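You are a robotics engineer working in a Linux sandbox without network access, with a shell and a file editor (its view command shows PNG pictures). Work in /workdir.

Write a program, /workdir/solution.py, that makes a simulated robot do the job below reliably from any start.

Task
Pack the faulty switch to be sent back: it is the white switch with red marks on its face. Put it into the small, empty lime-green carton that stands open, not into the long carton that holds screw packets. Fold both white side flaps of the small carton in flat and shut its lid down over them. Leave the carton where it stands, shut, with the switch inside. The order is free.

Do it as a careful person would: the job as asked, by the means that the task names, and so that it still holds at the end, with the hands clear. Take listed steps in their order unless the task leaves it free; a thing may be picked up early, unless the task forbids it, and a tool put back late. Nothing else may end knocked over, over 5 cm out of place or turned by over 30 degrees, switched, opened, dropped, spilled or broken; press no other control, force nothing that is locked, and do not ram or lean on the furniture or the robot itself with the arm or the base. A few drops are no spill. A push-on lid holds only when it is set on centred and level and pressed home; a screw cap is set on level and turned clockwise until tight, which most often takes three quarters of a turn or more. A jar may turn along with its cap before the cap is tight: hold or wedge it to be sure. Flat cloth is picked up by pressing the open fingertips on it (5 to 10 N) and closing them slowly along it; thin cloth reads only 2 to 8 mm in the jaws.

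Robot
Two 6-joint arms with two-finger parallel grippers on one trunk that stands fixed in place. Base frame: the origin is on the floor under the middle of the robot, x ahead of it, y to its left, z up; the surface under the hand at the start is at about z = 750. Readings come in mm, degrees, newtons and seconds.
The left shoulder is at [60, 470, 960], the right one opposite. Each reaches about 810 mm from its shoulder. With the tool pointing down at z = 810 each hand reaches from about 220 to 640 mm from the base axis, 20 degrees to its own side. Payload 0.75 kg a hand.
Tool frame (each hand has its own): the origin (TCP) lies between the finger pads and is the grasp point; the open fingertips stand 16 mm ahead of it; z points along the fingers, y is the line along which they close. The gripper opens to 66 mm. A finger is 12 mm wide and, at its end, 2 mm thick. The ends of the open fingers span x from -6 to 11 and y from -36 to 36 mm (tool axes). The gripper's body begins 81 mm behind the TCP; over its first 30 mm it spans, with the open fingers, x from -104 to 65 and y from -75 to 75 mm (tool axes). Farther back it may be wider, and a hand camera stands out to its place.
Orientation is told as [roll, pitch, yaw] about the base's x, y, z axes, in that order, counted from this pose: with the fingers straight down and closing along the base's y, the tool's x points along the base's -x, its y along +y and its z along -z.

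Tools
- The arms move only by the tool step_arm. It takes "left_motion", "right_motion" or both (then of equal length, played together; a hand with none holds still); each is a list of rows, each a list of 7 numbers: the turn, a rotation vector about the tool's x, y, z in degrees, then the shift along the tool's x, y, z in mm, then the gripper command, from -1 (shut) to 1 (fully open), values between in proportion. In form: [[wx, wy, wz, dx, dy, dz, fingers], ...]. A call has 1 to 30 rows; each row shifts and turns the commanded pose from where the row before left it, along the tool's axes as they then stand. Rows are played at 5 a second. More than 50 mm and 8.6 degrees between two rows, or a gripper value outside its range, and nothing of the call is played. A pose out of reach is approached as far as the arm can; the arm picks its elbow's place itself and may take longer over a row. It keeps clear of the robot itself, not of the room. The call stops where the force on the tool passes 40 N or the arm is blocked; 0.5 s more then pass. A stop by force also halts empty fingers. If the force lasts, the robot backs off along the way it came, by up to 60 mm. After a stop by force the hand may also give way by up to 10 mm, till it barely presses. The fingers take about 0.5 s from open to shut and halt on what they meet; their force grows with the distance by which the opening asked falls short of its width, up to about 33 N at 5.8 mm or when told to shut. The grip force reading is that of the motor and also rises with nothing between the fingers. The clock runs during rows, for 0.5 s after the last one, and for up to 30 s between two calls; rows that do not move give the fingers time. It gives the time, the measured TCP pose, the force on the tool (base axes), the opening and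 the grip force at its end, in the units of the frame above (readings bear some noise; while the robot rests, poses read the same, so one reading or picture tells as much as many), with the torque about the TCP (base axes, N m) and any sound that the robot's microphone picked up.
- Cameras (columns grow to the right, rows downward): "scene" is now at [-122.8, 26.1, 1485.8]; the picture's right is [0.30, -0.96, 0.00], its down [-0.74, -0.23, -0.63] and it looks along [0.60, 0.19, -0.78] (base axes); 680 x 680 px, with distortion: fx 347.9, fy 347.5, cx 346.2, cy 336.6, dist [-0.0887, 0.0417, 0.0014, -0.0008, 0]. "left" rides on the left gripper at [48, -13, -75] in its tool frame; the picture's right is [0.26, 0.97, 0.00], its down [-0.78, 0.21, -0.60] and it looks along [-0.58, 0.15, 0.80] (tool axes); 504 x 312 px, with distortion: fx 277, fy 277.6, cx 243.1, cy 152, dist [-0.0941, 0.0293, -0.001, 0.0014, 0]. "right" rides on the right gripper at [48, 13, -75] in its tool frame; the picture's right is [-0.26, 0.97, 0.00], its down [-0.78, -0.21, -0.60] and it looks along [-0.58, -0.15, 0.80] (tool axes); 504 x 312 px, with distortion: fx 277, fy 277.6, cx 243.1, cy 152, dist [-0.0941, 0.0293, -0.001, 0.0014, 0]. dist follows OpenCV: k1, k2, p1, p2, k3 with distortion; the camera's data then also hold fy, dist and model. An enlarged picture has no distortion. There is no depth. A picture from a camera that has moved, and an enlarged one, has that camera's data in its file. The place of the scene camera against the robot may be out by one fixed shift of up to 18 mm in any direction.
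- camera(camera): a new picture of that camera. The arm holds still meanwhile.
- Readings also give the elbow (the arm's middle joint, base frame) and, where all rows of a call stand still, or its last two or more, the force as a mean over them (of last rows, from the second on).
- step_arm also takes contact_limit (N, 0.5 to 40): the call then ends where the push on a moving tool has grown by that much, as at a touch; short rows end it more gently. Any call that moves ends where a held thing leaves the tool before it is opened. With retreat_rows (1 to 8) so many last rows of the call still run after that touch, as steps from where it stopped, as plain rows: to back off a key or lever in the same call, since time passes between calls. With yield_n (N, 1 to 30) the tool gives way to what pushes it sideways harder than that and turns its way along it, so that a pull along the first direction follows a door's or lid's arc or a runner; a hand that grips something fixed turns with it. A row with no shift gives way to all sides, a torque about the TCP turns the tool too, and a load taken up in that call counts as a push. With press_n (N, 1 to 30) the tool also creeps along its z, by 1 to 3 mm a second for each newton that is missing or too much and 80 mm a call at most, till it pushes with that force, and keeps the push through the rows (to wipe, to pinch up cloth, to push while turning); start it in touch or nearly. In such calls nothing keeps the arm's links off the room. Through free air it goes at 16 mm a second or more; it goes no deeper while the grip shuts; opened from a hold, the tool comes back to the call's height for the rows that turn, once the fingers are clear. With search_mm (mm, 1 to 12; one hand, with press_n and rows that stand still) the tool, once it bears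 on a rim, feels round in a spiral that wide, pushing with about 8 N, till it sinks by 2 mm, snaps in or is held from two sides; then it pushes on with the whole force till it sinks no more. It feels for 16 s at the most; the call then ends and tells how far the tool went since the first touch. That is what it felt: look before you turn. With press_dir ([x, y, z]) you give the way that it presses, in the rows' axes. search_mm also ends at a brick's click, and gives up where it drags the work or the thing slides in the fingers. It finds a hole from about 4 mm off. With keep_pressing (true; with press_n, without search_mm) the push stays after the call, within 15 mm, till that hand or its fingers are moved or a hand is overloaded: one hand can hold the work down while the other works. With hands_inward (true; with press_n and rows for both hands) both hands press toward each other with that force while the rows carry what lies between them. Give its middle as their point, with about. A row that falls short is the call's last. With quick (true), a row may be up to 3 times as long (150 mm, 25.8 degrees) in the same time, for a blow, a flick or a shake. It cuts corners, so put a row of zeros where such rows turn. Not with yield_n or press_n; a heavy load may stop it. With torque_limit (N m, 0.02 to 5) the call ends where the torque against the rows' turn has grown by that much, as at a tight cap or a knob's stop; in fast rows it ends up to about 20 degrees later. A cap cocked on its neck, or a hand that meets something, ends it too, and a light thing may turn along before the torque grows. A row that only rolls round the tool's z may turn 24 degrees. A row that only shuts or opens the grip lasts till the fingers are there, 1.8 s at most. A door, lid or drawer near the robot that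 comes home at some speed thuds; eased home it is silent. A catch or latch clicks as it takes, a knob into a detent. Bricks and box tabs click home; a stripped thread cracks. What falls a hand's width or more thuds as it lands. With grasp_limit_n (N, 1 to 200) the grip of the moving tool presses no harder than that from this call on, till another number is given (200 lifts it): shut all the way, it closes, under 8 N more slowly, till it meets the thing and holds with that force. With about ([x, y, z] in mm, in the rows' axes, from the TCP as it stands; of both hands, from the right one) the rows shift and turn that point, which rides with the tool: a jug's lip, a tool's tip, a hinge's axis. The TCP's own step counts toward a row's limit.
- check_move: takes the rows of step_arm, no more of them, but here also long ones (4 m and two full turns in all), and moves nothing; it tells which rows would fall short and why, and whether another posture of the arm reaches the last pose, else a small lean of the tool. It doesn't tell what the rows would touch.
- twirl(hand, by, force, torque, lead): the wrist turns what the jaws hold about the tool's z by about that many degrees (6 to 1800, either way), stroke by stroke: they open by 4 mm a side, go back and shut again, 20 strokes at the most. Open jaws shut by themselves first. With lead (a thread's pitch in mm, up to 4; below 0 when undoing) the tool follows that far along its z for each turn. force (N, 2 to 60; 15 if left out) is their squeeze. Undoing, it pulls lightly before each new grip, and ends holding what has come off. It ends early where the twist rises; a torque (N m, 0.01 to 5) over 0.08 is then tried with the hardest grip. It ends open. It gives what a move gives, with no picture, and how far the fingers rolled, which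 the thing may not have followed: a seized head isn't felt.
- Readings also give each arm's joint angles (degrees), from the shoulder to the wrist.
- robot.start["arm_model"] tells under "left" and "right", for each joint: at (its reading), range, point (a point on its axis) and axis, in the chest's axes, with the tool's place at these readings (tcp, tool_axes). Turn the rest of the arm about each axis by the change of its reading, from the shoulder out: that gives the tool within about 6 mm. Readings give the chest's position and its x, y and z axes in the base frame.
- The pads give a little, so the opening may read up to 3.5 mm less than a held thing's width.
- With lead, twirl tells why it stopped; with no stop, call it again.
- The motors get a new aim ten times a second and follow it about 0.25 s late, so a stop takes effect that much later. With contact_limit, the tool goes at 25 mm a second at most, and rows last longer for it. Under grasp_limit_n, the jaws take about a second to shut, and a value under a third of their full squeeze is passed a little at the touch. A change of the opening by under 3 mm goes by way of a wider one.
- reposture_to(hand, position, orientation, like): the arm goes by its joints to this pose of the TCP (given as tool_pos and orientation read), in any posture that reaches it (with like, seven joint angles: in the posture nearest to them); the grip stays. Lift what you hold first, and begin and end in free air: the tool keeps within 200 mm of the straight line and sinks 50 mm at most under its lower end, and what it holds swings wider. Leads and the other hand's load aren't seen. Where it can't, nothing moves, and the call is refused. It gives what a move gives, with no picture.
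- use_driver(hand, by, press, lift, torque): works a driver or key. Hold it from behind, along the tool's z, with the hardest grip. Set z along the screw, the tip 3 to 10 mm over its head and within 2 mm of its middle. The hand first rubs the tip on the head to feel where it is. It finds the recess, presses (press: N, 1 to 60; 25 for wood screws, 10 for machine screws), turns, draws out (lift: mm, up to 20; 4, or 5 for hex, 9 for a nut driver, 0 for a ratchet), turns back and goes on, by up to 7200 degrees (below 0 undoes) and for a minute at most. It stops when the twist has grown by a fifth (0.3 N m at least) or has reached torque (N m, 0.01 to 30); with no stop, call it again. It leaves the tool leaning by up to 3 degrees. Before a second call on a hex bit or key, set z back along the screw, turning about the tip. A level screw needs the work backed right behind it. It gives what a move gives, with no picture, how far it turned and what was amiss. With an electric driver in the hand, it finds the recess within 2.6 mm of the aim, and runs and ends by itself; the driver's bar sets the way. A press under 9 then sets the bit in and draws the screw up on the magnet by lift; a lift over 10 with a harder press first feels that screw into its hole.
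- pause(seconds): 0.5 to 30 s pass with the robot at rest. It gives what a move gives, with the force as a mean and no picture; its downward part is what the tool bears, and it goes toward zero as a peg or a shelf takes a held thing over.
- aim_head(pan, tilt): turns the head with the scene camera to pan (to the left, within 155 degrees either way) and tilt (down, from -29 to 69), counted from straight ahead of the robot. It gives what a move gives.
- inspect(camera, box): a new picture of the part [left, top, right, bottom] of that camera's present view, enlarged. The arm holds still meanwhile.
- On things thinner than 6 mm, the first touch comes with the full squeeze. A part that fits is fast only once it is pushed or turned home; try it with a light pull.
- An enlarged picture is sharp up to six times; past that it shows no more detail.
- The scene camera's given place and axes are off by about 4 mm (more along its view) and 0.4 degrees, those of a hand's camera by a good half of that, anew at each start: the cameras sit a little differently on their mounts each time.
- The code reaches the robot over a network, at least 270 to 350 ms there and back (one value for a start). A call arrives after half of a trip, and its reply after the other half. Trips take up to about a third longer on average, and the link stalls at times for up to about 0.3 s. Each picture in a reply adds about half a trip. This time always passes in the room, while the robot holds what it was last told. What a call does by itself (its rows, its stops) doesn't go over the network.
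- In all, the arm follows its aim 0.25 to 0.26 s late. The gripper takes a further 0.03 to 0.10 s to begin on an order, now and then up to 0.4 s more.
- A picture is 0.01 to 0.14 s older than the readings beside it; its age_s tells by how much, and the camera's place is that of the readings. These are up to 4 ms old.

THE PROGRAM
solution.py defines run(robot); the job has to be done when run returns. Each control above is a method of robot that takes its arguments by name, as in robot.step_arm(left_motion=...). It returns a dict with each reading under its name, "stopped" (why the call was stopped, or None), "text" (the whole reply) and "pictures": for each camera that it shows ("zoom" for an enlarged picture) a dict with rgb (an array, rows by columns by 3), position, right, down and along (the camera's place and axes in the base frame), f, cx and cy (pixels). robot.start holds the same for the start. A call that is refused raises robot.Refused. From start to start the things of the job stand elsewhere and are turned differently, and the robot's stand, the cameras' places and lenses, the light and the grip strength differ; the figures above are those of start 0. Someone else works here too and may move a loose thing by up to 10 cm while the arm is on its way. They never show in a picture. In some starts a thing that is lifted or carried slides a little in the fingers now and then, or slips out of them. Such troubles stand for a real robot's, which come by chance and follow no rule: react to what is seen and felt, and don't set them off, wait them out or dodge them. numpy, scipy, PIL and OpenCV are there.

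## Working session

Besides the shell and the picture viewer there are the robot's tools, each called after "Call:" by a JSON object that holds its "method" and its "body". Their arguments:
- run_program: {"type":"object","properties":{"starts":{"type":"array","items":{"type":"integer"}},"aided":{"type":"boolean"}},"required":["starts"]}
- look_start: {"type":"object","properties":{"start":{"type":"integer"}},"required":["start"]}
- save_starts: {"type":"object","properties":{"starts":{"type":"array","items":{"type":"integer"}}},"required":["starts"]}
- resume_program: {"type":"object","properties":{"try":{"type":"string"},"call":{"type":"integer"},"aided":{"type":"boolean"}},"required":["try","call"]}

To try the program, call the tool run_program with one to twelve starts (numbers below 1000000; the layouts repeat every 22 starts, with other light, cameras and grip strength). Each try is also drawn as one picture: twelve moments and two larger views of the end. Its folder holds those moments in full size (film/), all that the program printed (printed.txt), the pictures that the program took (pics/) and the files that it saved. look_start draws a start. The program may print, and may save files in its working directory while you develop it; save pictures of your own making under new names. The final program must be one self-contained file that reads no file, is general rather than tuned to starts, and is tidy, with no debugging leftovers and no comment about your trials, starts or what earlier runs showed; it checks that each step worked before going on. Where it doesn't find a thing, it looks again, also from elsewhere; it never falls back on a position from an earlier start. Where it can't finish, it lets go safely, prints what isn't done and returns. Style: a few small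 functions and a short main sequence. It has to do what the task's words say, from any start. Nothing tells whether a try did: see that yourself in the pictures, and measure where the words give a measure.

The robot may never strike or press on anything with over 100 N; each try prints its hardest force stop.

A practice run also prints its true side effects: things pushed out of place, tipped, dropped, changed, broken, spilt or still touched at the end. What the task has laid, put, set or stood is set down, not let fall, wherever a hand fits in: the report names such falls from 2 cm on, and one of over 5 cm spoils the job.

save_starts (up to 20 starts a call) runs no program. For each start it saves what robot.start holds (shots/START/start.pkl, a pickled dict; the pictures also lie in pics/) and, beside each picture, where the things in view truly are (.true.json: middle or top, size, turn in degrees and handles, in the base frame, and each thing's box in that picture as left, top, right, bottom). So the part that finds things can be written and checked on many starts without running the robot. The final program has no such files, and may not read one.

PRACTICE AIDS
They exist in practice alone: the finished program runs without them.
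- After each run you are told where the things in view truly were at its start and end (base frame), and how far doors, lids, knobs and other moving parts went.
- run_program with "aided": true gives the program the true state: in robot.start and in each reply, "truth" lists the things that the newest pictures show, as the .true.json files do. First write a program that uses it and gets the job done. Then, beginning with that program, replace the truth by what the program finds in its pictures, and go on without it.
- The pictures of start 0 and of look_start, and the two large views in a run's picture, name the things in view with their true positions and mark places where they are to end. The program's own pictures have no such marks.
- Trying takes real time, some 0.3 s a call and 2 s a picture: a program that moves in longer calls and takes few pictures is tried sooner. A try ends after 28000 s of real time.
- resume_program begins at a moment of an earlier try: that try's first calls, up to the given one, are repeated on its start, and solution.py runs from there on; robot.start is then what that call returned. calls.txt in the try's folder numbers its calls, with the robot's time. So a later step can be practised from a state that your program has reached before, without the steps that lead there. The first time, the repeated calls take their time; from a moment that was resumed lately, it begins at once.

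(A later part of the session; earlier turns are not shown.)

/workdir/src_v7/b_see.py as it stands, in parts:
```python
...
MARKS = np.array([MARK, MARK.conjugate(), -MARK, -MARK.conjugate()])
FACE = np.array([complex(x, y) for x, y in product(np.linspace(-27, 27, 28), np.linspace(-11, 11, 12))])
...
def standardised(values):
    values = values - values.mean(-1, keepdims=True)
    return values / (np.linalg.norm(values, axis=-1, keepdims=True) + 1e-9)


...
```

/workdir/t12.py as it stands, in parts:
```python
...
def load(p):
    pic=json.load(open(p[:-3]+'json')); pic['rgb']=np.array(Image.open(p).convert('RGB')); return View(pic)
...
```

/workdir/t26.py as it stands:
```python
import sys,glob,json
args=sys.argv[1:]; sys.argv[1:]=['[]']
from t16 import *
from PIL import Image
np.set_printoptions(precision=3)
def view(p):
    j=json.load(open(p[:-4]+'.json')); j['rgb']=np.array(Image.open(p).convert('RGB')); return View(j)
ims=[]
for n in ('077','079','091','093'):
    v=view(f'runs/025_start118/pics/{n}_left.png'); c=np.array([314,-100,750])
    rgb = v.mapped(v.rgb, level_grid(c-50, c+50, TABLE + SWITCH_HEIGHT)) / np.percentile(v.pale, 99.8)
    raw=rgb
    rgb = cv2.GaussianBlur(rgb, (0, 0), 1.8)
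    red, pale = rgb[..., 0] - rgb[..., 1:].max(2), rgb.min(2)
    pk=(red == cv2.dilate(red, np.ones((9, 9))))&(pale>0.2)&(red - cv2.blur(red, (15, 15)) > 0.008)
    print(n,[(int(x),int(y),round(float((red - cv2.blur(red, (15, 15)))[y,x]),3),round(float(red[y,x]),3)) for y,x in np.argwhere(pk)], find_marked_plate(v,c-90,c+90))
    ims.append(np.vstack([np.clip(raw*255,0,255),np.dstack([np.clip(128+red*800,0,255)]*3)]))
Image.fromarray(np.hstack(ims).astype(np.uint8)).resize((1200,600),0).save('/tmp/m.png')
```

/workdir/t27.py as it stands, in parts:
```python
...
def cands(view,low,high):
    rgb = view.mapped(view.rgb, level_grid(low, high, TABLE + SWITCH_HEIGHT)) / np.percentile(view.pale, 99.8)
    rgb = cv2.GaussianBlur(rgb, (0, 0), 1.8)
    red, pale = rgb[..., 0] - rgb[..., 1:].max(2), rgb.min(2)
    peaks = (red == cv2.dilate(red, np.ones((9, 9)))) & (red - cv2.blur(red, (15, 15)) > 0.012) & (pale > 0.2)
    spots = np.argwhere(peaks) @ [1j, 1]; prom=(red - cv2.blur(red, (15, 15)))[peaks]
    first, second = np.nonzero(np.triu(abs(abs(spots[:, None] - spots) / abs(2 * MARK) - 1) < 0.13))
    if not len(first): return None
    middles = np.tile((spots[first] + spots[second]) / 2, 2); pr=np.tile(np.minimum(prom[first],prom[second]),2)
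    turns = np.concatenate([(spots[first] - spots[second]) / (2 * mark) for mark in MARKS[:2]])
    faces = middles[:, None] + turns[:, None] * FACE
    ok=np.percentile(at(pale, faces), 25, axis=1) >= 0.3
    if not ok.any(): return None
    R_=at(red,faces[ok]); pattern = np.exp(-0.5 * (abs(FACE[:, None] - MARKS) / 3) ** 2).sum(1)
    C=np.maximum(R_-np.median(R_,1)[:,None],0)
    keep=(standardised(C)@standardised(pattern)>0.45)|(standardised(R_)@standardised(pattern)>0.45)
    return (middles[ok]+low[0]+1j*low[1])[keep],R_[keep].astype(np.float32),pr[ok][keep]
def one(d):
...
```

```bash
cd /workdir && cat src/c_arm.py
```

```text
# ---------------------------------------------------------------- moving

DOWN = np.diag([-1.0, 1.0, -1.0])
TIP_AHEAD_OF_TCP, TIP_AHEAD_OF_WRIST = 16.0, 216.0
FULL_OPENING = 66.0
WRIST_REACH, LINK_LENGTH, FOREARM_RADIUS = 592.0, 303.0, 38.0
SAFE_Z = TABLE + 220
PLATE_FRONT, PLATE_TOP = 180.0, 840.0
JOINT_LAG = np.array([[-0.3, 0.2], [-1.8, 0.7], [0, 0], [-0.8, 0.4], [-0.2, 0.2], [-0.2, 0.3], [-0.3, 0.3]])


def hand_axes(pose):
    return rotation([pose[4], -pose[3], 0]) @ rotation(pose[5] * UP) @ DOWN


def moved(pose, shift):
    return pose + np.r_[shift, 0, 0, 0]


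def drawn_back(pose, rise):
    """The pose after backing off along the fingers until their tips are that much higher."""
    fingers = hand_axes(pose)[:, 2]
    return moved(pose, fingers * rise / fingers[2])


class Arm:
    """One arm, commanded in the frame of the pictures and with its joints' friction made up for."""

    def __init__(self, robot, side):
        self.robot, self.side = robot, side
        self.model = robot.start["arm_model"][side]
        self.chest = np.array(robot.start["chest position"])
        self.shoulder = self.chest + self.model["point"][1]
        self.reading = robot.start
        self.order = self.read()
        self.opening = self.gap
        self.lag = JOINT_LAG.copy()
        self.grasp, self.misses = None, 0
        self.shift, self.twist, self.sighted = np.zeros(3), np.eye(3), False

    @property
    def gap(self):
        return self.reading[self.side + "_finger_gap"]

    @property
    def upthrust(self):
        return self.reading[self.side + "_ft_force"][2]

    @property
    def joints(self):
        return np.array(self.reading[self.side + "_joint angles"])

    @property
    def holds(self):
        return self.opening == 0 and 10 < self.gap < 33

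    def azimuth(self, point):
        return bearing(point[:3] - self.shoulder)

    def distance(self, point):
        return np.linalg.norm((point[:3] - self.shoulder)[:2])

    def read(self):
        """TCP and tool axes as the motors tell them."""
        turn = Rotation.from_euler("xyz", self.reading[self.side + "_orientation"], degrees=True)
        return np.array(self.reading[self.side + "_tool_pos"], float), turn.as_matrix() @ DOWN

    def twist_at(self, point):
        swing = rotation(self.azimuth(point) * UP)
        return swing @ self.twist @ swing.T

    def as_read(self, pose):
        """What the motors tell when the hand truly has this pose."""
        axes = self.twist_at(pose).T @ hand_axes(pose)
        return pose[:3] - self.shift - TIP_AHEAD_OF_TCP * axes[:, 2], axes

    def pose(self):
        tcp, axes = self.read()
        tip = tcp + TIP_AHEAD_OF_TCP * axes[:, 2] + self.shift
        axes = self.twist_at(tip) @ axes
        lean = np.degrees(np.arccos(min(-axes[2, 2], 1))) * heading(bearing(axes[:, 2]))
        yaw = bearing(-rotation([-lean[1], lean[0], 0]) @ axes[:, 0])
        return np.r_[tip, lean[:2], self.yaw_near(tip, yaw)]

    def yaw_near(self, point, yaw):
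        return self.azimuth(point) + wrap(yaw - self.azimuth(point))

    def wrist(self, pose):
        tcp, axes = self.as_read(pose)
        return tcp - (TIP_AHEAD_OF_WRIST - TIP_AHEAD_OF_TCP) * axes[:, 2]

    def reaches(self, pose):
        return 190 < np.linalg.norm(self.wrist(pose) - self.shoulder) < WRIST_REACH

    def forearm(self, pose):
        """Points along the forearm, whose elbow stands up, for a pose in reach."""
        span = self.wrist(pose) - self.shoulder
        upward = UP - span * span[2] / (span @ span)
        elbow = span / 2 + upward * np.sqrt((LINK_LENGTH ** 2 - span @ span / 4) / (upward @ upward))
        return self.shoulder + self.shift + np.linspace(span, elbow, 8)

    def plate(self):
        """Points along the front of the plate that the arms stand on."""
        x = PLATE_FRONT + self.shift[0]
        return np.array(list(product((x - 40, x), range(-620, 621, 20), [PLATE_TOP])))

    def over_plate(self, pose):
        """The pose, drawn back if it would put the fingertips down beside that plate."""
        beside = pose[0] < PLATE_FRONT + self.shift[0] + 30
        return drawn_back(pose, beside * max(0, PLATE_TOP + 7 - pose[2]))

    def stretched(self, pose, offset=(0, 0, 0)):
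        """The pose shifted along the tool's axes, leaning as much more out or in as the arm needs."""
        def leant(lean):
            turned = pose + np.r_[0, 0, 0, lean * heading(self.azimuth(pose))[:2], 0]
            return moved(turned, hand_axes(turned) @ offset)

        return next(filter(self.reaches, map(leant, sorted(range(-30, 60), key=abs))), leant(0))

    def hovering(self, pose, back):
        """The pose drawn back, and a little aside so that the hand camera sees where the tips will be."""
        return self.stretched(pose, (0.25 * (back - 15), 0, -back))

    def jacobian(self, joints):
        """Shift and turn of the tool for a degree of each joint."""
        turn, origin, lines = np.eye(3), self.chest, []
        for axis, point, change in zip(self.model["axis"], self.model["point"], joints - self.model["at"]):
            lines.append((turn @ axis, turn @ point + origin))
            turn = turn @ rotation(np.multiply(axis, change))
            origin = lines[-1][1] - turn @ point
        tcp = turn @ self.model["tcp"] + origin
        return np.array([np.r_[np.radians(np.cross(axis, tcp - point)), axis] for axis, point in lines]).T

    def joint_change(self, joints, start, end):
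        return np.linalg.pinv(self.jacobian(joints)) @ np.r_[end[0] - start[0], turn_between(start[1], end[1])]

    def send(self, rows):
        try:
            self.reading = self.robot.step_arm(**{self.side + "_motion": rows})
        except self.robot.Refused as refusal:
            raise Trouble(f"a move of the {self.side} arm was refused: {refusal}") from refusal
        if self.reading["stopped"]:
            note("play", self, None)
            self.order = self.read()
            raise Trouble(f"the {self.side} arm was {self.reading['stopped']}")

    def led(self, joints, aim, lead):
        """The aim with each joint that much farther on."""
        extra = self.jacobian(joints) @ lead
        return aim[0] + extra[:3], rotation(extra[3:]) @ aim[1]

    def play(self, poses, touching=False):
        """Go through these poses, each joint led by what it lags in the way that it goes."""
        joints, last = self.joints, self.read()
        lead, rows = self.joint_change(joints, last, self.order), []
        for pose in poses:
            aim = self.as_read(self.stretched(pose))
            change = np.clip(self.joint_change(joints, last, aim), -15, 15)
            joints, last = joints + change, aim
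            lead = np.clip(lead + 6 * change, *self.lag.T)
            rows += self.rows_to(*self.led(joints, aim, lead))
        for first in range(0, len(rows), 30):
            self.send(rows[first:first + 30])
            note("play", self, poses[-1])
        held_back = self.miss(poses[-1]) > (40 if touching else 20)
        if held_back or "out of reach" in self.reading["text"]:
            note("short", self.reading["text"][-400:])
            self.order = self.led(self.joints, self.read(), lead)
        elif not touching:
            behind = self.joint_change(self.joints, self.read(), self.order)
            self.lag += 0.6 * (self.lag == lead[:, None]) * (behind - lead)[:, None]
            self.lag = np.sort(np.clip(self.lag, JOINT_LAG - 1, JOINT_LAG + 1))
        if held_back:
            raise Trouble(f"the {self.side} arm was held back")

    def rows_to(self, tcp, axes):
        start, facing = self.order
        turn = facing.T @ turn_between(facing, axes)
        count = int(max(np.linalg.norm(tcp - start) / 48, np.linalg.norm(turn) / 8.4)) + 1
        self.order = tcp, axes
        fingers = np.clip(2 * self.opening / FULL_OPENING - 1, -1, 1)
        return [np.r_[turn / count, (facing @ rotation(turn * i / count)).T @ (tcp - start) / count, fingers].tolist()
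                for i in range(count)]

    def miss(self, pose):
        return np.linalg.norm(self.pose()[:3] - pose[:3])

    def move(self, *waypoints, step=30.0, rows=24, within=None, touching=False):
        """Go through the waypoints, a call every so many rows, and settle within that many mm."""
        path = [self.pose()]
        for pose in waypoints:
            change = pose - path[-1]
            count = int(max(np.linalg.norm(change[:3]) / step, np.linalg.norm(change[3:]) / 7)) + 1
            path += list(np.linspace(path[-1], pose, count + 1)[1:])
        for first in range(1, len(path), rows):
            self.play(path[first:first + rows], touching)
        for _ in range(3):
            if within and self.miss(path[-1]) > within:
                self.play([path[-1]] * 2)

    def press(self, pose):
        """Step down to the pose and beyond till the hand bears on something, then ease off; tells if it did."""
        firm = max(self.upthrust, 8) + 12
        for height in np.arange(7.5, -18, -2.5):
            before = self.pose()[2]
            self.play([moved(pose, height * UP)], touching=True)
            stalled = height < -4 and self.pose()[2] > max(pose[2] + height + 4.5, before - 1)
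            if stalled or self.upthrust > firm:
                self.play([moved(self.pose(), 2 * UP)], touching=True)
                return True
        return False

    def rise(self):
        """Back off along the fingers to a height from which the hand clears everything."""
        pose = self.pose()
        if pose[2] < SAFE_Z - 20:
            self.move(drawn_back(pose, SAFE_Z - pose[2]), step=20)

    def travel(self, pose, within=None):
        """Go to a pose over everything, coming down along the fingers."""
        self.rise()
        self.move(drawn_back(pose, max(SAFE_Z - pose[2], 0)), pose, within=within)

    def park(self):
        pose = np.r_[self.shoulder[:2] + [290, 0], SAFE_Z + 90, 0, 0, 0]
        if self.miss(pose) > 25:
            self.travel(pose)

    def grip(self, opening):
        self.opening = opening
        self.send(self.rows_to(*self.order) * 4)
        note("grip", self, None)

    def look(self):
        """The hand camera's view, with what the fingers cover marked as hidden."""
        view = View(self.robot.camera(camera=self.side)["pictures"][self.side])
        pose = self.pose()
        twist = self.twist_at(pose)
        view.position = pose[:3] + twist @ (view.position + self.shift - pose[:3])
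        view.axes = twist @ view.axes
        outline = [(x, self.gap / 2 + y, z) for xs, ys, z in (((-5, 11), (-2, 4), 2), ((-29, 29), (0, 28), -62))
                   for x, y in product(xs, ys)]
        for side in (-1, 1):
            pixels = view.project(pose[:3] + np.multiply(outline, [1, side, 1]) @ hand_axes(pose).T)
            cv2.fillConvexPoly(view.hidden, cv2.convexHull(pixels.astype(np.int32)), 1)
        return view

    def sight(self, carton):
        """Learn from the hand camera's views of the carton how far off the motors' readings are."""
        self.opening, self.shift, self.twist = FULL_OPENING, np.zeros(3), np.eye(3)
        guesses = [replace(carton, origin=carton.origin + shift) for shift in product((-12, 12), repeat=3)]
        errors = []
        for aside in (-10, 0, 10):
            out = np.clip(self.distance(carton.origin) - 150, 200, 510) * heading(self.azimuth(carton.origin) + aside)
            tip = np.r_[self.shoulder[:2] + out[:2], TABLE + 260]
            self.travel(np.r_[tip, 0, 0, bearing(carton.origin - tip)])
            seen = locate_carton(self.look(), [carton] + guesses, (15, 2, TIGHT))
            if seen:
                tip = self.pose()[:3]
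                turn = turn_between(seen.axes, carton.axes) @ rotation(self.azimuth(tip) * UP)
                errors.append([carton.world(seen.local(tip)) - tip, turn])
                note("sight", self.side, *errors[-1])
        if not errors:
            raise Trouble(f"the {self.side} hand's camera does not see the carton")
        self.shift, turn = np.median(errors, axis=0)
        self.twist = rotation(turn)
```

```bash
cd /workdir && cat src/d_plan.py; cat src/z_debug.py
```

```text
# ---------------------------------------------------------------- choosing poses

GRASP_OPENING, RELEASE_OPENING = 46.0, 38.0
RELAY_COST, CLEAR_OF_EDGE_X = 50.0, 305.0
FLANK, TAPER = 11.0, 0.18


@dataclass(frozen=True)
class Route:
    """The poses in which an arm takes the switch and lets it go."""
    cost: float = np.inf
    arm: Arm = None
    grasp: np.ndarray = None
    release: np.ndarray = None


@cache
def swept_boxes(opening):
    """Corners of boxes round the way that hand and switch come down, in tool axes from the tips."""
    half = opening / 2
    parts = [(-11, 11, half + 11, 0), (-20, 17, half + 19, -26), (-28, 28, half + 27, -46),
             (-25, 25, 76, -91), (20, 66, 26, -86), (-113, -20, 24, -114), (-37, 37, 33, -114)]
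    parts += [(rear + 20, front + 20, width, end - 55) for rear, front, width, end in parts] + [(-36, 36, 14, 5)]
    boxes = np.array([[(rear, -width, -500), (front, width, end)] for rear, front, width, end in parts])
    return boxes[:, 0], boxes[:, 1]


def clearance(arm, pose, opening, surface):
    """How near hand and forearm come to these points on their way down to this pose."""
    points = ((surface - pose[:3]) @ hand_axes(pose))[:, None]
    hand = np.linalg.norm(points - np.clip(points, *swept_boxes(opening)), axis=2).min()
    forearm = np.linalg.norm(surface[:, None] - arm.forearm(pose), axis=2).min() - FOREARM_RADIUS
    return min(hand, forearm)


def workable(arm, options, opening, carton):
    """Those (cost, pose) options that are in reach and keep off carton and plate, the close ones at a price."""
    surface, kept = np.vstack([carton.surface(), arm.plate()]), []
    for cost, pose in options:
        roll = abs(pose[5] - arm.azimuth(pose))
        if roll < 155 and arm.reaches(pose) and (room := clearance(arm, pose, opening, surface)) > 8:
            kept.append((cost + 0.04 * roll + 2 * max(0, 26 - room), pose))
    return kept


def grasps(arm, switch, carton):
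    """Ways to put the fingers either side of the switch: leaning along or across it, or off its middle."""
    options = []
    for flip, along, across, offset in product((0, 180), range(-35, 36, 5), range(-12, 13, 4), (-12, 0, 12)):
        yaw = arm.yaw_near(switch.foot, switch.yaw + flip)
        lean = along * heading(yaw) + across * heading(yaw + 90)
        pose = np.r_[switch.foot + offset * heading(yaw) + (SWITCH_HEIGHT - 3) * UP, lean[:2], yaw]
        cost = 0.6 * abs(along) + 2 * abs(across) + abs(offset) + 30 * arm.misses
        options.append((cost, drawn_back(pose, 7 - SWITCH_HEIGHT)))
    return workable(arm, options, GRASP_OPENING, carton)


def releases(arm, places, carton):
    """Ways to bring the fingertips down on these (cost, foot, yaw) places."""
    options = []
    for cost, foot, yaw in places:
        leans = [size * heading(arm.azimuth(foot) + way) for size in (10, 20, 30) for way in range(0, 360, 45)]
        options += [(cost + 0.2 * np.linalg.norm(lean), np.r_[foot + 3 * UP, lean[:2], arm.yaw_near(foot, yaw + flip)])
                    for lean in leans + [np.zeros(3)] for flip in (0, 180)]
    return workable(arm, options, RELEASE_OPENING, carton)


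def lean_in_hand(pose):
    return pose[3:5] @ heading(pose[5])[:2], pose[3:5] @ heading(pose[5] + 90)[:2]


def cheapest(arm, taking, leaving):
    """The best pair of grasp and release; the switch should come down nearly level."""
    best = Route()
    if leaving:
        along, across = np.array([lean_in_hand(pose) for _, pose in leaving]).T
        costs = np.array([cost for cost, _ in leaving]) + np.where(abs(across) < 21, 0.6 * abs(across), np.inf)
        for cost, grasp in taking:
            pitch = abs(along - lean_in_hand(grasp)[0])
            totals = cost + costs + np.where(pitch < 25, 0.8 * pitch, np.inf)
            i = totals.argmin()
            if totals[i] < best.cost:
                best = Route(totals[i], arm, grasp, moved(leaving[i][1], (0.4 * pitch[i] + 0.2 * abs(across[i])) * UP))
    return best


def places_in(carton):
    return [(0.05 * abs(x), carton.world([x, y, 2]), bearing(carton.axes[:, 0]) + yaw)
            for x, y, yaw in product(range(-50, 51, 25), (-20, 0, 15), range(0, 180, 18))]


def bare_spots(arms, view, carton):
    """Bare spots of the table that both arms reach, back from its near edge."""
    spots, surface = [], carton.surface()
    nearest_x = min(carton.panels()[0, :, 0].min() + 45, CLEAR_OF_EDGE_X)
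    for x, y in product(np.arange(nearest_x, 460, 25), range(-225, 226, 25)):
        foot = np.array([x, y, TABLE])
        patch = view.mapped(view.rgb, level_grid(foot - 45, foot + 45, TABLE)).reshape(-1, 3)
        far = max(arm.distance(foot) for arm in arms)
        room = np.linalg.norm((surface - foot)[:, :2], axis=1).min()
        if far < 700 and room > 55 and not carton.contains(foot) and np.ptp(patch, axis=0).max() < 60:
            spots.append((max(0, far - 560) + max(0, 130 - room), foot))
    return [foot for _, foot in sorted(spots, key=lambda spot: spot[0])[:8]]


def choose_route(arms, switch, carton, view):
    """The best way into the carton: with one hand, or else by a spot where the other takes over."""
    taking = {arm: grasps(arm, switch, carton) for arm in arms}
    leaving = {arm: releases(arm, places_in(carton), carton) for arm in arms}
    routes = [cheapest(arm, taking[arm], leaving[arm]) for arm in arms]
    for first, second in (arms, arms[::-1]):
        if min(route.cost for route in routes) > RELAY_COST and taking[first] and leaving[second]:
            places = []
            for foot, yaw in product(bare_spots(arms, view, carton), range(0, 180, 15)):
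                onward = cheapest(second, grasps(second, Switch(foot, yaw), carton), leaving[second])
                places += [(RELAY_COST + onward.cost, foot, yaw)] if onward.arm else []
            routes.append(cheapest(first, taking[first], releases(first, places, carton)))
    note("routes", *[(round(r.cost, 1), r.arm.side, r.grasp.round(), r.release.round()) for r in routes if r.arm])
    return min(routes, key=lambda route: route.cost)


def fold_path(arm, carton, part, slant):
    """Poses of the shut fingers, slanting that much along the hinge, that sweep a panel flat.

    They slide so that friction keeps the light carton in place: their flank up the panel's edge
    while it leans out, then their tips down its face.
    """
    hinge = HINGES[part]
    outward = carton.axes @ hinge.side
    yaw = arm.yaw_near(carton.origin, bearing(outward))
    flat_side_leads = abs(yaw - arm.azimuth(carton.origin)) < 125
    yaw = yaw if flat_side_leads else arm.yaw_near(carton.origin, yaw + 180)
    lean = (slant * np.cross(UP, outward) - (12 if flat_side_leads else 20) * outward)[:2]
    middle, start = np.array([0, 0 if part == LID else 5, 0]), max(carton.angles[part], 112)

    def depth_at(angle):
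        return 16 + hinge.length * np.interp(angle, (60, 96, (96 + start) / 2, start), (0.12, 0, 0.07, 0.2))

    def flank_on_edge(angle, depth, gap=0):
        point = hinge.point(angle, hinge.length) + (FLANK + TAPER * depth + gap) * hinge.side
        return arm.over_plate(arm.stretched(np.r_[carton.world(middle + point), lean, yaw], (0, 0, depth)))

    def tips_on_face(angle):
        point = hinge.point(angle, hinge.length - depth_at(angle), angle / 9)
        return arm.stretched(np.r_[carton.world(middle + point), lean * angle / 90, yaw])

    return ([flank_on_edge(start, depth_at(start) + 0.1 * hinge.length, 16)]
            + [flank_on_edge(angle, depth_at(angle)) for angle in np.linspace(start, 96, 5)]
            + [tips_on_face(angle) for angle in range(80, -1, -10)])


def choose_fold(arms, carton, part):
    """The arm and path with which the fingers lean best under the panel, and least otherwise."""
    outward, ways = carton.axes @ HINGES[part].side, []
    for arm, slant in product(arms, range(-20, 21, 10) if part == LID else [0]):
        path = fold_path(arm, carton, part, slant)
        if all(map(arm.reaches, path)):
            cost = max(path[1][3:5] @ outward[:2], -12) + 0.2 * abs(slant) + np.linalg.norm(path[-1][3:5])
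            ways.append((cost + 0.02 * arm.distance(carton.origin), arm, path))
    if not ways:
        raise Trouble(f"{HINGES[part].name} is out of reach")
    return min(ways, key=lambda way: way[0])[1:]



np.set_printoptions(precision=1, suppress=True, linewidth=250)
_LOG = open("log.txt", "w")
_N = [0]


def _truth(r):
    if "truth" not in r:
        return ""
    g = {x["name"]: x for x in r["truth"]}
    c, s = g.get("small lime carton", {}), g.get("red-crossed returned switch", {})
    return (f'T {c.get("centre")} {c.get("yaw")} {c.get("tilt")} '
            f'{[g.get("small lime carton " + n, {}).get("now") for n in ("left flap", "right flap", "lid")]}'
            f' sw {s.get("centre")} {s.get("yaw")} {s.get("tilt")}').replace(".0", "").replace(",", "")


def note(kind, *a):
    import inspect
    if kind in ("play", "grip"):
        arm, pose = a
        r = arm.reading
        names = [f.function for f in inspect.stack()[2:7] if f.function not in ("move", "run", "_run", "<module>", "main")]
        out = [arm.side[0], r["time"], "<".join(names[:2]), arm.pose().round().astype(int), "err", (arm.pose() - pose)[:3] if pose is not None else "",
               "Fz", r[arm.side + "_ft_force"][2], "gap", arm.gap, r["stopped"] or "", r.get("heard", ""), _truth(r)]
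    elif kind == "fit":
        view, support, seen, all_ = a
        out = [support, np.round(all_), None]
        if seen is not None:
            im = np.ascontiguousarray(view.rgb.astype(np.uint8))
            im[view.hidden > 0, 2] = 90
            for q in view.project(seen.panels()):
                cv2.polylines(im, [np.round(q).astype(np.int32)], True, (255, 0, 0), 1)
            _N[0] += 1
            cv2.imwrite(f"fit{_N[0]:02d}.png", im[..., ::-1])
            out = [_N[0], support, seen.origin, round(bearing(seen.axes[:, 0]), 1), np.array(seen.angles), np.round(all_)]
    elif kind == "spot":
        out = [a[0].foot, round(a[0].yaw, 1)] if a[0] else [None]
    else:
        out = a
    print(kind, *out, file=_LOG, flush=True)
```

```bash
cd /workdir && cat src/e_job.py; cat t29.py t30.py
```

```text
# ---------------------------------------------------------------- the job

def survey(head, arm, point):
    """Look down at a point of the table from high up with the hand camera."""
    arm.opening = FULL_OPENING
    outward = heading(arm.azimuth(point))
    tip = np.r_[point[:2], SAFE_Z] - max(70, arm.distance(point) - 560) * outward
    arm.travel(np.r_[tip, 0, 0, bearing(outward)])
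    return head.spot_switch(arm.look(), point, 220)


def take_turn(arms, arm):
    """Get the other arm out of this one's way."""
    for other in arms:
        if other is not arm:
            other.park()
    return arm


def nearest(arms, *points):
    return take_turn(arms, min(arms, key=lambda arm: max(arm.distance(point) for point in points)))


def find_switch(head, arms):
    """Look with the scene camera; with the hand cameras too after a miss, and where the carton hides the table."""
    switch, middle = head.find_switch(), head.carton.origin
    if switch and any(arm.misses for arm in arms):
        switch = survey(head, nearest(arms, switch.foot), switch.foot) or switch
    for point in [middle + 190 * heading(angle) for angle in (-45, 0, -90, 45, 90)] + [middle]:
        switch = switch or survey(head, nearest(arms, point), point)
    if not switch:
        raise Trouble("the switch with the red marks was not found")
    return switch


def line_up(head, arm, switch, grasp):
    """Hover closer and closer over the switch; gives the grasp as the hand camera corrects it."""
    arm.travel(arm.hovering(grasp, 85), within=4)
    for look in range(4):
        seen = head.spot_switch(arm.look(), switch.foot, 90, sized=True)
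        change = seen and np.r_[seen.foot - switch.foot, 0, 0, wrap(seen.yaw - switch.yaw, 180)]
        if not seen or np.linalg.norm(change) > 30:
            raise Trouble("the switch is no longer where it was")
        switch, grasp = seen, grasp + change
        if look and np.linalg.norm(change) < 4:
            break
        arm.move(arm.hovering(grasp, 45), step=20, within=3)
    return grasp


def pick_up(head, arm, switch, grasp):
    """Grip the switch as low as the table allows."""
    arm.misses += 1
    arm.opening = GRASP_OPENING
    arm.grasp = line_up(head, arm, switch, grasp)
    arm.move(drawn_back(arm.grasp, 15), step=10, within=3)
    arm.press(arm.grasp)
    with suppress(Trouble):
        arm.grip(0)
    if not arm.holds:
        arm.grip(GRASP_OPENING)
        raise Trouble("the fingers missed the switch")
    arm.misses = 0
    head.before_lifting = head.before_lifting or head.wide


def set_down(arm, pose):
    """Lower the held switch until it stands and let go."""
    arm.travel(drawn_back(pose, 90), within=3)
    if not arm.holds:
        raise Trouble("the switch has slipped out of the fingers")
    arm.move(drawn_back(pose, 15), step=12, within=5)
    if not arm.press(pose):
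        raise Trouble("the switch met nothing to stand on")
    arm.grip(RELEASE_OPENING)
    arm.move(drawn_back(pose, 15), arm.hovering(pose, 95), step=12)
    arm.grip(FULL_OPENING)


def carry(head, arm, release):
    """Take the held switch to its place, minding that the carton stays, and see where it then lies."""
    for _ in range(3):
        try:
            arm.travel(drawn_back(release, SAFE_Z - release[2]))
            if head.carton_stays():
                set_down(arm, release)
                return head.spot_switch(arm.look(), release, 110)
        except Trouble:
            if not arm.holds:
                raise
        release = cheapest(arm, [(0, arm.grasp)], releases(arm, places_in(head.carton), head.carton)).release
        if release is None:
            break
    raise Trouble("the switch could not be carried to the carton")


def calibrate(head, arm):
    """Bring the arm's readings into line with the scene camera, by the carton that both see."""
    arm.sight(head.carton)
    arm.park()
    arm.sighted = head.carton_stays()
    if not arm.sighted:
        raise Trouble("the carton has been moved")


def pack_switch(head, arms):
    if any(arm.holds for arm in arms):
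        raise Trouble("the switch could not be put back on the table")
    head.find_carton()
    for arm in arms:
        if not arm.sighted:
            calibrate(head, arm)
    switch = None
    for _ in range(4):
        switch = switch or find_switch(head, arms)
        if head.carton.contains(switch.foot):
            return
        route = choose_route(arms, switch, head.carton, head.wide)
        if route.arm:
            arm = take_turn(arms, route.arm)
            pick_up(head, arm, switch, route.grasp)
            switch = carry(head, arm, route.release)
            arm.park()
            head.find_carton()
        else:
            flap_in_the_way = int(head.carton.local(switch.foot)[0] > 0)
            fold(head, arms, flap_in_the_way)
    raise Trouble("the switch is still not in the carton")


def fold(head, arms, part):
    """Sweep a flap or the lid flat with the fingertips, and see that it stays so."""
    carton, hinge = head.find_carton(part), HINGES[part]
    if carton.is_flat(part):
        return
    arm, (*path, flat) = choose_fold(arms, carton, part)
    take_turn(arms, arm)
    arm.opening = 0
    arm.travel(drawn_back(path[0], 65), within=3)
    if not head.carton_stays():
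        raise Trouble("the carton has been moved")
    arm.move(path[0], step=12)
    arm.move(*path[1:], step=8, rows=5)
    arm.move(moved(flat, 10 * UP), step=6, touching=True)
    if not arm.press(flat):
        raise Trouble(f"the fingers missed {hinge.name}")
    head.carton = carton.opened(part, 0)
    arm.park()
    if not head.find_carton(part).is_flat(part):
        raise Trouble(f"{hinge.name} does not lie flat")


def clear_hands(arms):
    """Put the switch back if a hand still holds it, and park both hands."""
    for arm, _ in product(arms, range(2)):
        with suppress(Trouble):
            if arm.holds:
                set_down(arm, arm.grasp)
            arm.park()


def persist(step, tries, head, arms, *details):
    """Do a step, beginning it afresh when it goes wrong; tells whether it got done."""
    for _ in range(tries):
        try:
            step(head, arms, *details)
            return True
        except Trouble as trouble:
            print(f"Setback: {trouble}")
            note("trouble", trouble)
        finally:
            clear_hands(arms)
    return False


def run(robot):
    arms = [Arm(robot, side) for side in ("right", "left")]
    clear_hands(arms)
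    head = Head(robot)
    if not persist(pack_switch, 6, head, arms):
        print("Not done: the switch is not in the carton, and the carton is not shut.")
        return
    for part, hinge in enumerate(HINGES):
        if not persist(fold, 3, head, arms, part):
            print(f"Not done: {hinge.name} is not folded flat, and the carton is not shut.")
            return
    print("Done: the switch is in the carton, with the flaps folded in and the lid shut.")
import sys,json
sys.argv[1:]=['[]']
from t16 import *
from PIL import Image
def view(p):
    j=json.load(open(p[:-4]+'.json')); j['rgb']=np.array(Image.open(p).convert('RGB')); return View(j)
D={d[0]:d for d in pickle.load(open('/tmp/marks.pkl','rb'))}
pat = np.exp(-0.5 * (abs(FACE[:, None] - MARKS) / 3) ** 2).sum(1); sp=standardised(pat)
ims=[]
for n,tr in [('025_start117/029_zoom',1),('022_start95/006_zoom',1),('023_start98/108_zoom',1),('022_start94/009_right',1),('025_start117/025_left',1),('025_start128/132_zoom',0),('022_start93/012_zoom',0),('022_start88/011_zoom',0),('018_start71/060_zoom',0),('024_start108/006_zoom',0)]:
    p='runs/'+n.replace('/','/pics/')+'.png'; _,true,mid,R,pr=D[p]
    S=standardised(np.maximum(R-np.median(R,1)[:,None],0))@sp*(true==bool(tr))*(pr>.02); c=mid[S.argmax()]; print(n,np.round(c),S.max().round(2)); c=np.array([c.real,c.imag])
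    v=view(p); ims.append(v.mapped(v.rgb, level_grid(c-45, c+45, TABLE + SWITCH_HEIGHT))[:90,:90])
Image.fromarray(np.vstack([np.hstack(ims[:5]),np.hstack(ims[5:])]).astype(np.uint8)).resize((1125,450)).save('/tmp/m.png')
import sys,json
sys.argv[1:]=['[]']
from t16 import *
from PIL import Image
np.set_printoptions(precision=2)
def view(p):
    j=json.load(open(p[:-4]+'.json')); j['rgb']=np.array(Image.open(p).convert('RGB')); return View(j)
D={d[0]:d for d in pickle.load(open('/tmp/marks.pkl','rb'))}
pat = np.exp(-0.5 * (abs(FACE[:, None] - MARKS) / 3) ** 2).sum(1); sp=standardised(pat)
p='runs/025_start117/pics/029_zoom.png'; _,true,mid,R,pr=D[p]
S=standardised(R)@sp; print(mid[true],S[true],pr[true])
v=view(p); c=np.array([392,-205,750])
rgb = v.mapped(v.rgb, level_grid(c-45, c+45, TABLE + SWITCH_HEIGHT)) / np.percentile(v.pale, 99.8)
rgb = cv2.GaussianBlur(rgb, (0, 0), 1.8)
red, pale = rgb[..., 0] - rgb[..., 1:].max(2), rgb.min(2)
pk=(red == cv2.dilate(red, np.ones((9, 9))))&(pale>0.2)&(red - cv2.blur(red, (15, 15)) > 0.02)
print([(int(x),int(y),round(float(red[y,x]),3)) for y,x in np.argwhere(pk)])
print((R[(S*true).argmax()].reshape(28,12).T*100).round().astype(int)[::2])
spots = np.argwhere(pk) @ [1j, 1]
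first, second = np.nonzero(np.triu(abs(abs(spots[:, None] - spots) / abs(2 * MARK) - 1) < 0.13))
middles = np.tile((spots[first] + spots[second]) / 2, 2)
turns = np.concatenate([(spots[first] - spots[second]) / (2 * mark) for mark in MARKS[:2]])
faces = middles[:, None] + turns[:, None] * FACE
for m,t,f in zip(middles,turns,faces): print(m,round(np.degrees(np.angle(t))),(standardised(at(red,f))@sp).round(2),np.percentile(at(pale,f),25).round(2))
```

```bash
cd /workdir && sed -e 's|return (middles\[ok\]+low\[0\]+1j\*low\[1\])\[keep\],R_\[keep\].astype(np.float32),pr\[ok\]\[keep\]|W=np.median(at(pale/(rgb.max(2)+0.03),faces[ok]),1); P=np.percentile(at(pale,faces[ok]),25,axis=1)\n    return (middles[ok]+low[0]+1j*low[1])[keep],R_[keep].astype(np.float32),pr[ok][keep],W[keep],P[keep]|' -e 's|/tmp/marks.pkl|/tmp/marks2.pkl|' t27.py > t31.py && time python3 t31.py && python3 t26.py
cat > t32.py <<'EOF'
import sys
sys.argv[1:]=['[]']
from t16 import *
np.set_printoptions(precision=2,linewidth=200)
D=pickle.load(open('/tmp/marks2.pkl','rb'))
pat = np.exp(-0.5 * (abs(FACE[:, None] - MARKS) / 3) ** 2).sum(1); sp=standardised(pat)
T=[];F=[]
for p,true,mid,R,pr,W,P in D:
    S=standardised(np.maximum(R-np.median(R,1)[:,None],0)**.7)@sp*(pr>.02)
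    if true.any():
        i=(S*true).argmax()
        if S[i]*true[i]>0.7: T.append((S[i],W[i],P[i],p[5:]))
    for i in np.nonzero(~true&(S>0.62))[0]: F.append((S[i],W[i],P[i],p[5:],np.round(mid[i])))
print(len(T),len(F))
f=lambda r:print(*[round(float(x),2) if isinstance(x,(float,np.floating)) else x for x in r])
print('true low W'); [f(r) for r in sorted(T,key=lambda r:r[1])[:10]]
print('true low S'); [f(r) for r in sorted(T,key=lambda r:r[0])[:25]]
print('false high S'); [f(r) for r in sorted(F,key=lambda r:-r[0])[:16]]
print('false high S, white'); [f(r) for r in sorted([r for r in F if r[1]>0.7],key=lambda r:-r[0])[:16]]
EOF
python3 t32.py
```

```text
55
077 [(30, 0, 0.01, 0.047), (60, 0, 0.013, 0.03), (7, 12, 0.008, 0.027), (68, 19, 0.015, 0.043), (99, 22, 0.016, 0.047), (30, 32, 0.09, 0.103), (48, 37, 0.01, 0.0), (74, 43, 0.035, 0.039), (26, 47, 0.098, 0.107), (70, 58, 0.038, 0.043), (99, 69, 0.01, 0.032)] None
079 [(29, 0, 0.012, 0.052), (62, 0, 0.013, 0.036), (99, 27, 0.027, 0.053), (68, 28, 0.021, 0.04), (29, 34, 0.119, 0.132), (73, 44, 0.046, 0.053), (46, 45, 0.018, 0.001), (99, 46, 0.01, 0.043), (25, 48, 0.126, 0.139), (69, 59, 0.052, 0.06), (31, 67, 0.013, 0.024), (99, 70, 0.009, 0.04), (26, 91, 0.008, 0.02), (99, 99, 0.011, 0.024)] None
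091 [(29, 0, 0.01, 0.044), (61, 0, 0.013, 0.03), (6, 11, 0.008, 0.026), (70, 25, 0.014, 0.038), (99, 25, 0.018, 0.042), (30, 32, 0.109, 0.126), (46, 43, 0.021, 0.004), (74, 43, 0.056, 0.062), (26, 47, 0.132, 0.148), (70, 58, 0.069, 0.079), (99, 83, 0.008, 0.021), (35, 85, 0.012, 0.025)] Switch(foot=array([ 313.721, -105.152,  750.   ]), yaw=np.float64(-165.89533152609545))
093 [(29, 0, 0.012, 0.05), (57, 0, 0.012, 0.027), (99, 25, 0.024, 0.052), (68, 26, 0.018, 0.039), (30, 33, 0.11, 0.124), (74, 44, 0.05, 0.057), (46, 45, 0.021, 0.003), (99, 46, 0.009, 0.04), (26, 48, 0.123, 0.137), (70, 59, 0.058, 0.068), (34, 70, 0.017, 0.025), (99, 70, 0.008, 0.037)] None
564 4311
true low W
0.76 0.35 0.31 023_start101/pics/046_zoom.png
0.75 0.35 0.3 023_start101/pics/028_zoom.png
0.76 0.35 0.31 023_start101/pics/041_zoom.png
0.76 0.35 0.31 023_start101/pics/005_zoom.png
0.75 0.36 0.31 023_start101/pics/030_zoom.png
0.76 0.36 0.31 023_start101/pics/017_zoom.png
0.96 0.81 0.84 021_start9/pics/015_right.png
0.96 0.82 0.85 021_start9/pics/008_right.png
0.96 0.84 0.64 018_start83/pics/022_right.png
0.89 0.85 0.79 020_start7/pics/014_left.png
true low S
0.71 0.9 0.85 022_start91/pics/130_zoom.png
0.71 0.91 0.79 025_start117/pics/101_zoom.png
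0.71 0.9 0.83 025_start117/pics/128_zoom.png
0.71 0.92 0.86 025_start117/pics/106_zoom.png
0.71 0.9 0.85 022_start91/pics/131_zoom.png
0.71 0.91 0.85 025_start117/pics/102_zoom.png
0.71 0.9 0.83 025_start117/pics/127_zoom.png
0.72 0.9 0.89 022_start91/pics/102_zoom.png
0.72 0.9 0.83 025_start117/pics/133_zoom.png
0.73 0.9 0.89 022_start91/pics/101_zoom.png
0.73 0.9 0.9 022_start91/pics/110_zoom.png
0.74 0.92 0.65 022_start94/pics/009_right.png
0.75 0.35 0.3 023_start101/pics/028_zoom.png
0.75 0.36 0.31 023_start101/pics/030_zoom.png
0.75 0.93 0.58 019_start7/pics/006_zoom.png
0.75 0.93 0.59 019_start7/pics/019_zoom.png
0.75 0.93 0.58 019_start7/pics/018_zoom.png
0.76 0.93 0.59 019_start7/pics/012_zoom.png
0.76 0.35 0.31 023_start101/pics/046_zoom.png
0.76 0.35 0.31 023_start101/pics/005_zoom.png
0.76 0.36 0.31 023_start101/pics/017_zoom.png
0.76 0.35 0.31 023_start101/pics/041_zoom.png
0.76 0.93 0.59 020_start7/pics/012_zoom.png
0.76 0.93 0.61 020_start7/pics/019_zoom.png
0.76 0.93 0.59 020_start7/pics/006_zoom.png
false high S
0.96 0.91 0.71 019_start0/pics/056_zoom.png (388+168j)
0.96 0.91 0.7 019_start0/pics/049_zoom.png (388+168j)
0.96 0.91 0.71 019_start0/pics/056_zoom.png (388+168j)
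0.96 0.91 0.71 019_start0/pics/055_zoom.png (388+168j)
0.96 0.91 0.7 019_start0/pics/049_zoom.png (388+168j)
0.95 0.91 0.71 019_start0/pics/055_zoom.png (388+168j)
0.95 0.93 0.61 019_start8/pics/087_zoom.png (313+48j)
0.95 0.93 0.61 019_start8/pics/085_zoom.png (313+48j)
0.95 0.93 0.61 019_start8/pics/087_zoom.png (313+48j)
0.95 0.93 0.61 019_start8/pics/085_zoom.png (313+48j)
0.95 0.93 0.61 019_start8/pics/089_zoom.png (313+48j)
0.95 0.93 0.55 019_start8/pics/061_zoom.png (313+48j)
0.95 0.93 0.61 019_start8/pics/089_zoom.png (313+48j)
0.95 0.93 0.55 019_start8/pics/061_zoom.png (313+48j)
0.95 0.93 0.59 019_start8/pics/044_zoom.png (313+48j)
0.95 0.93 0.59 019_start8/pics/044_zoom.png (313+48j)
false high S, white
0.96 0.91 0.71 019_start0/pics/056_zoom.png (388+168j)
0.96 0.91 0.7 019_start0/pics/049_zoom.png (388+168j)
0.96 0.91 0.71 019_start0/pics/056_zoom.png (388+168j)
0.96 0.91 0.71 019_start0/pics/055_zoom.png (388+168j)
0.96 0.91 0.7 019_start0/pics/049_zoom.png (388+168j)
0.95 0.91 0.71 019_start0/pics/055_zoom.png (388+168j)
0.95 0.93 0.61 019_start8/pics/087_zoom.png (313+48j)
0.95 0.93 0.61 019_start8/pics/085_zoom.png (313+48j)
0.95 0.93 0.61 019_start8/pics/087_zoom.png (313+48j)
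0.95 0.93 0.61 019_start8/pics/085_zoom.png (313+48j)
0.95 0.93 0.61 019_start8/pics/089_zoom.png (313+48j)
0.95 0.93 0.55 019_start8/pics/061_zoom.png (313+48j)
0.95 0.93 0.61 019_start8/pics/089_zoom.png (313+48j)
0.95 0.93 0.55 019_start8/pics/061_zoom.png (313+48j)
0.95 0.93 0.59 019_start8/pics/044_zoom.png (313+48j)
0.95 0.93 0.59 019_start8/pics/044_zoom.png (313+48j)
real	0m52.058s
user	1m38.503s
sys	0m2.437s
```

```bash
cd /workdir && sed -i 's|    S=standardised|    if p[5:8] in ("019","020","021"): continue\n    S=standardised|' t32.py && sed -i "s|if S\[i\]\*true\[i\]>0.7:|if S[i]*true[i]>0.765:|" t32.py && python3 t32.py | tail -n +2 | cut -c1-80
```

```text
true low W
0.96 0.84 0.64 018_start83/pics/022_right.png
0.9 0.85 0.73 025_start117/pics/014_right.png
0.94 0.86 0.64 018_start68/pics/120_right.png
0.95 0.86 0.9 022_start92/pics/063_left.png
0.96 0.86 0.85 025_start117/pics/070_right.png
0.94 0.86 0.68 018_start83/pics/121_right.png
0.94 0.86 0.79 018_start68/pics/064_right.png
0.94 0.86 0.8 018_start68/pics/093_right.png
0.96 0.86 0.72 018_start83/pics/020_right.png
0.95 0.87 0.78 018_start83/pics/057_right.png
true low S
0.77 0.93 0.63 025_start117/pics/019_left.png
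0.77 0.88 0.56 024_start106/pics/092_left.png
0.78 0.95 0.88 024_start103/pics/022_left.png
0.78 0.91 0.8 018_start71/pics/091_left.png
0.78 0.94 0.79 018_start76/pics/114_zoom.png
0.79 0.94 0.88 023_start98/pics/108_zoom.png
0.79 0.94 0.85 023_start98/pics/132_zoom.png
0.79 0.96 0.87 022_start92/pics/088_zoom.png
0.79 0.94 0.88 023_start98/pics/109_zoom.png
0.79 0.94 0.85 023_start98/pics/133_zoom.png
0.8 0.94 0.84 018_start76/pics/089_zoom.png
0.8 0.94 0.85 023_start98/pics/139_zoom.png
0.8 0.92 0.76 024_start106/pics/084_left.png
0.8 0.94 0.84 018_start76/pics/088_zoom.png
0.8 0.94 0.8 022_start92/pics/118_zoom.png
0.8 0.94 0.79 018_start76/pics/115_zoom.png
0.8 0.94 0.8 022_start92/pics/119_zoom.png
0.8 0.92 0.58 025_start117/pics/029_zoom.png
0.8 0.94 0.8 022_start92/pics/125_zoom.png
0.8 0.96 0.86 022_start92/pics/089_zoom.png
0.8 0.94 0.88 023_start98/pics/112_zoom.png
0.81 0.94 0.63 022_start95/pics/017_zoom.png
0.81 0.94 0.63 022_start95/pics/012_zoom.png
0.81 0.91 0.59 025_start117/pics/028_zoom.png
0.81 0.94 0.63 022_start95/pics/006_zoom.png
false high S
0.78 0.61 0.33 025_start128/pics/132_zoom.png (540+108j)
0.78 0.67 0.41 022_start88/pics/011_zoom.png (522+98j)
0.77 0.59 0.33 022_start93/pics/012_zoom.png (496+45j)
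0.77 0.67 0.42 022_start88/pics/102_zoom.png (522+98j)
0.77 0.67 0.42 022_start88/pics/070_zoom.png (522+98j)
0.77 0.67 0.44 022_start88/pics/157_zoom.png (522+98j)
0.77 0.65 0.36 018_start71/pics/060_zoom.png (474+52j)
0.77 0.65 0.37 023_start102/pics/167_zoom.png (514+98j)
0.77 0.61 0.37 022_start95/pics/064_zoom.png (538+157j)
0.77 0.59 0.33 022_start93/pics/006_zoom.png (496+45j)
0.77 0.64 0.38 016_start45/pics/101_zoom.png (538+91j)
0.77 0.62 0.33 024_start108/pics/100_zoom.png (574+145j)
0.77 0.62 0.34 024_start108/pics/006_zoom.png (574+145j)
0.77 0.65 0.35 018_start71/pics/088_zoom.png (473+53j)
0.77 0.62 0.36 018_start81/pics/065_zoom.png (526+90j)
0.77 0.67 0.38 024_start103/pics/076_zoom.png (520+108j)
false high S, white
0.76 0.7 0.4 024_start103/pics/019_left.png (506-44j)
0.74 0.72 0.5 023_start98/pics/026_left.png (599-21j)
0.74 0.73 0.5 023_start98/pics/026_left.png (599-21j)
0.72 0.91 0.65 025_start117/pics/017_zoom.png (496-65j)
0.72 0.91 0.67 025_start117/pics/075_zoom.png (496-65j)
0.72 0.86 0.43 018_start71/pics/016_zoom.png (583-47j)
0.72 0.91 0.65 025_start117/pics/028_zoom.png (496-65j)
0.72 0.9 0.65 025_start117/pics/006_zoom.png (496-65j)
0.72 0.86 0.44 018_start71/pics/113_zoom.png (582-47j)
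0.72 0.86 0.44 018_start71/pics/087_zoom.png (582-47j)
0.72 0.85 0.44 018_start71/pics/115_zoom.png (582-47j)
0.72 0.85 0.44 018_start71/pics/088_zoom.png (582-47j)
0.72 0.86 0.45 018_start71/pics/060_zoom.png (582-47j)
0.72 0.86 0.48 018_start71/pics/141_zoom.png (582-47j)
0.72 0.86 0.45 018_start71/pics/061_zoom.png (582-47j)
0.71 0.81 0.66 025_start118/pics/091_left.png (459-16j)
```

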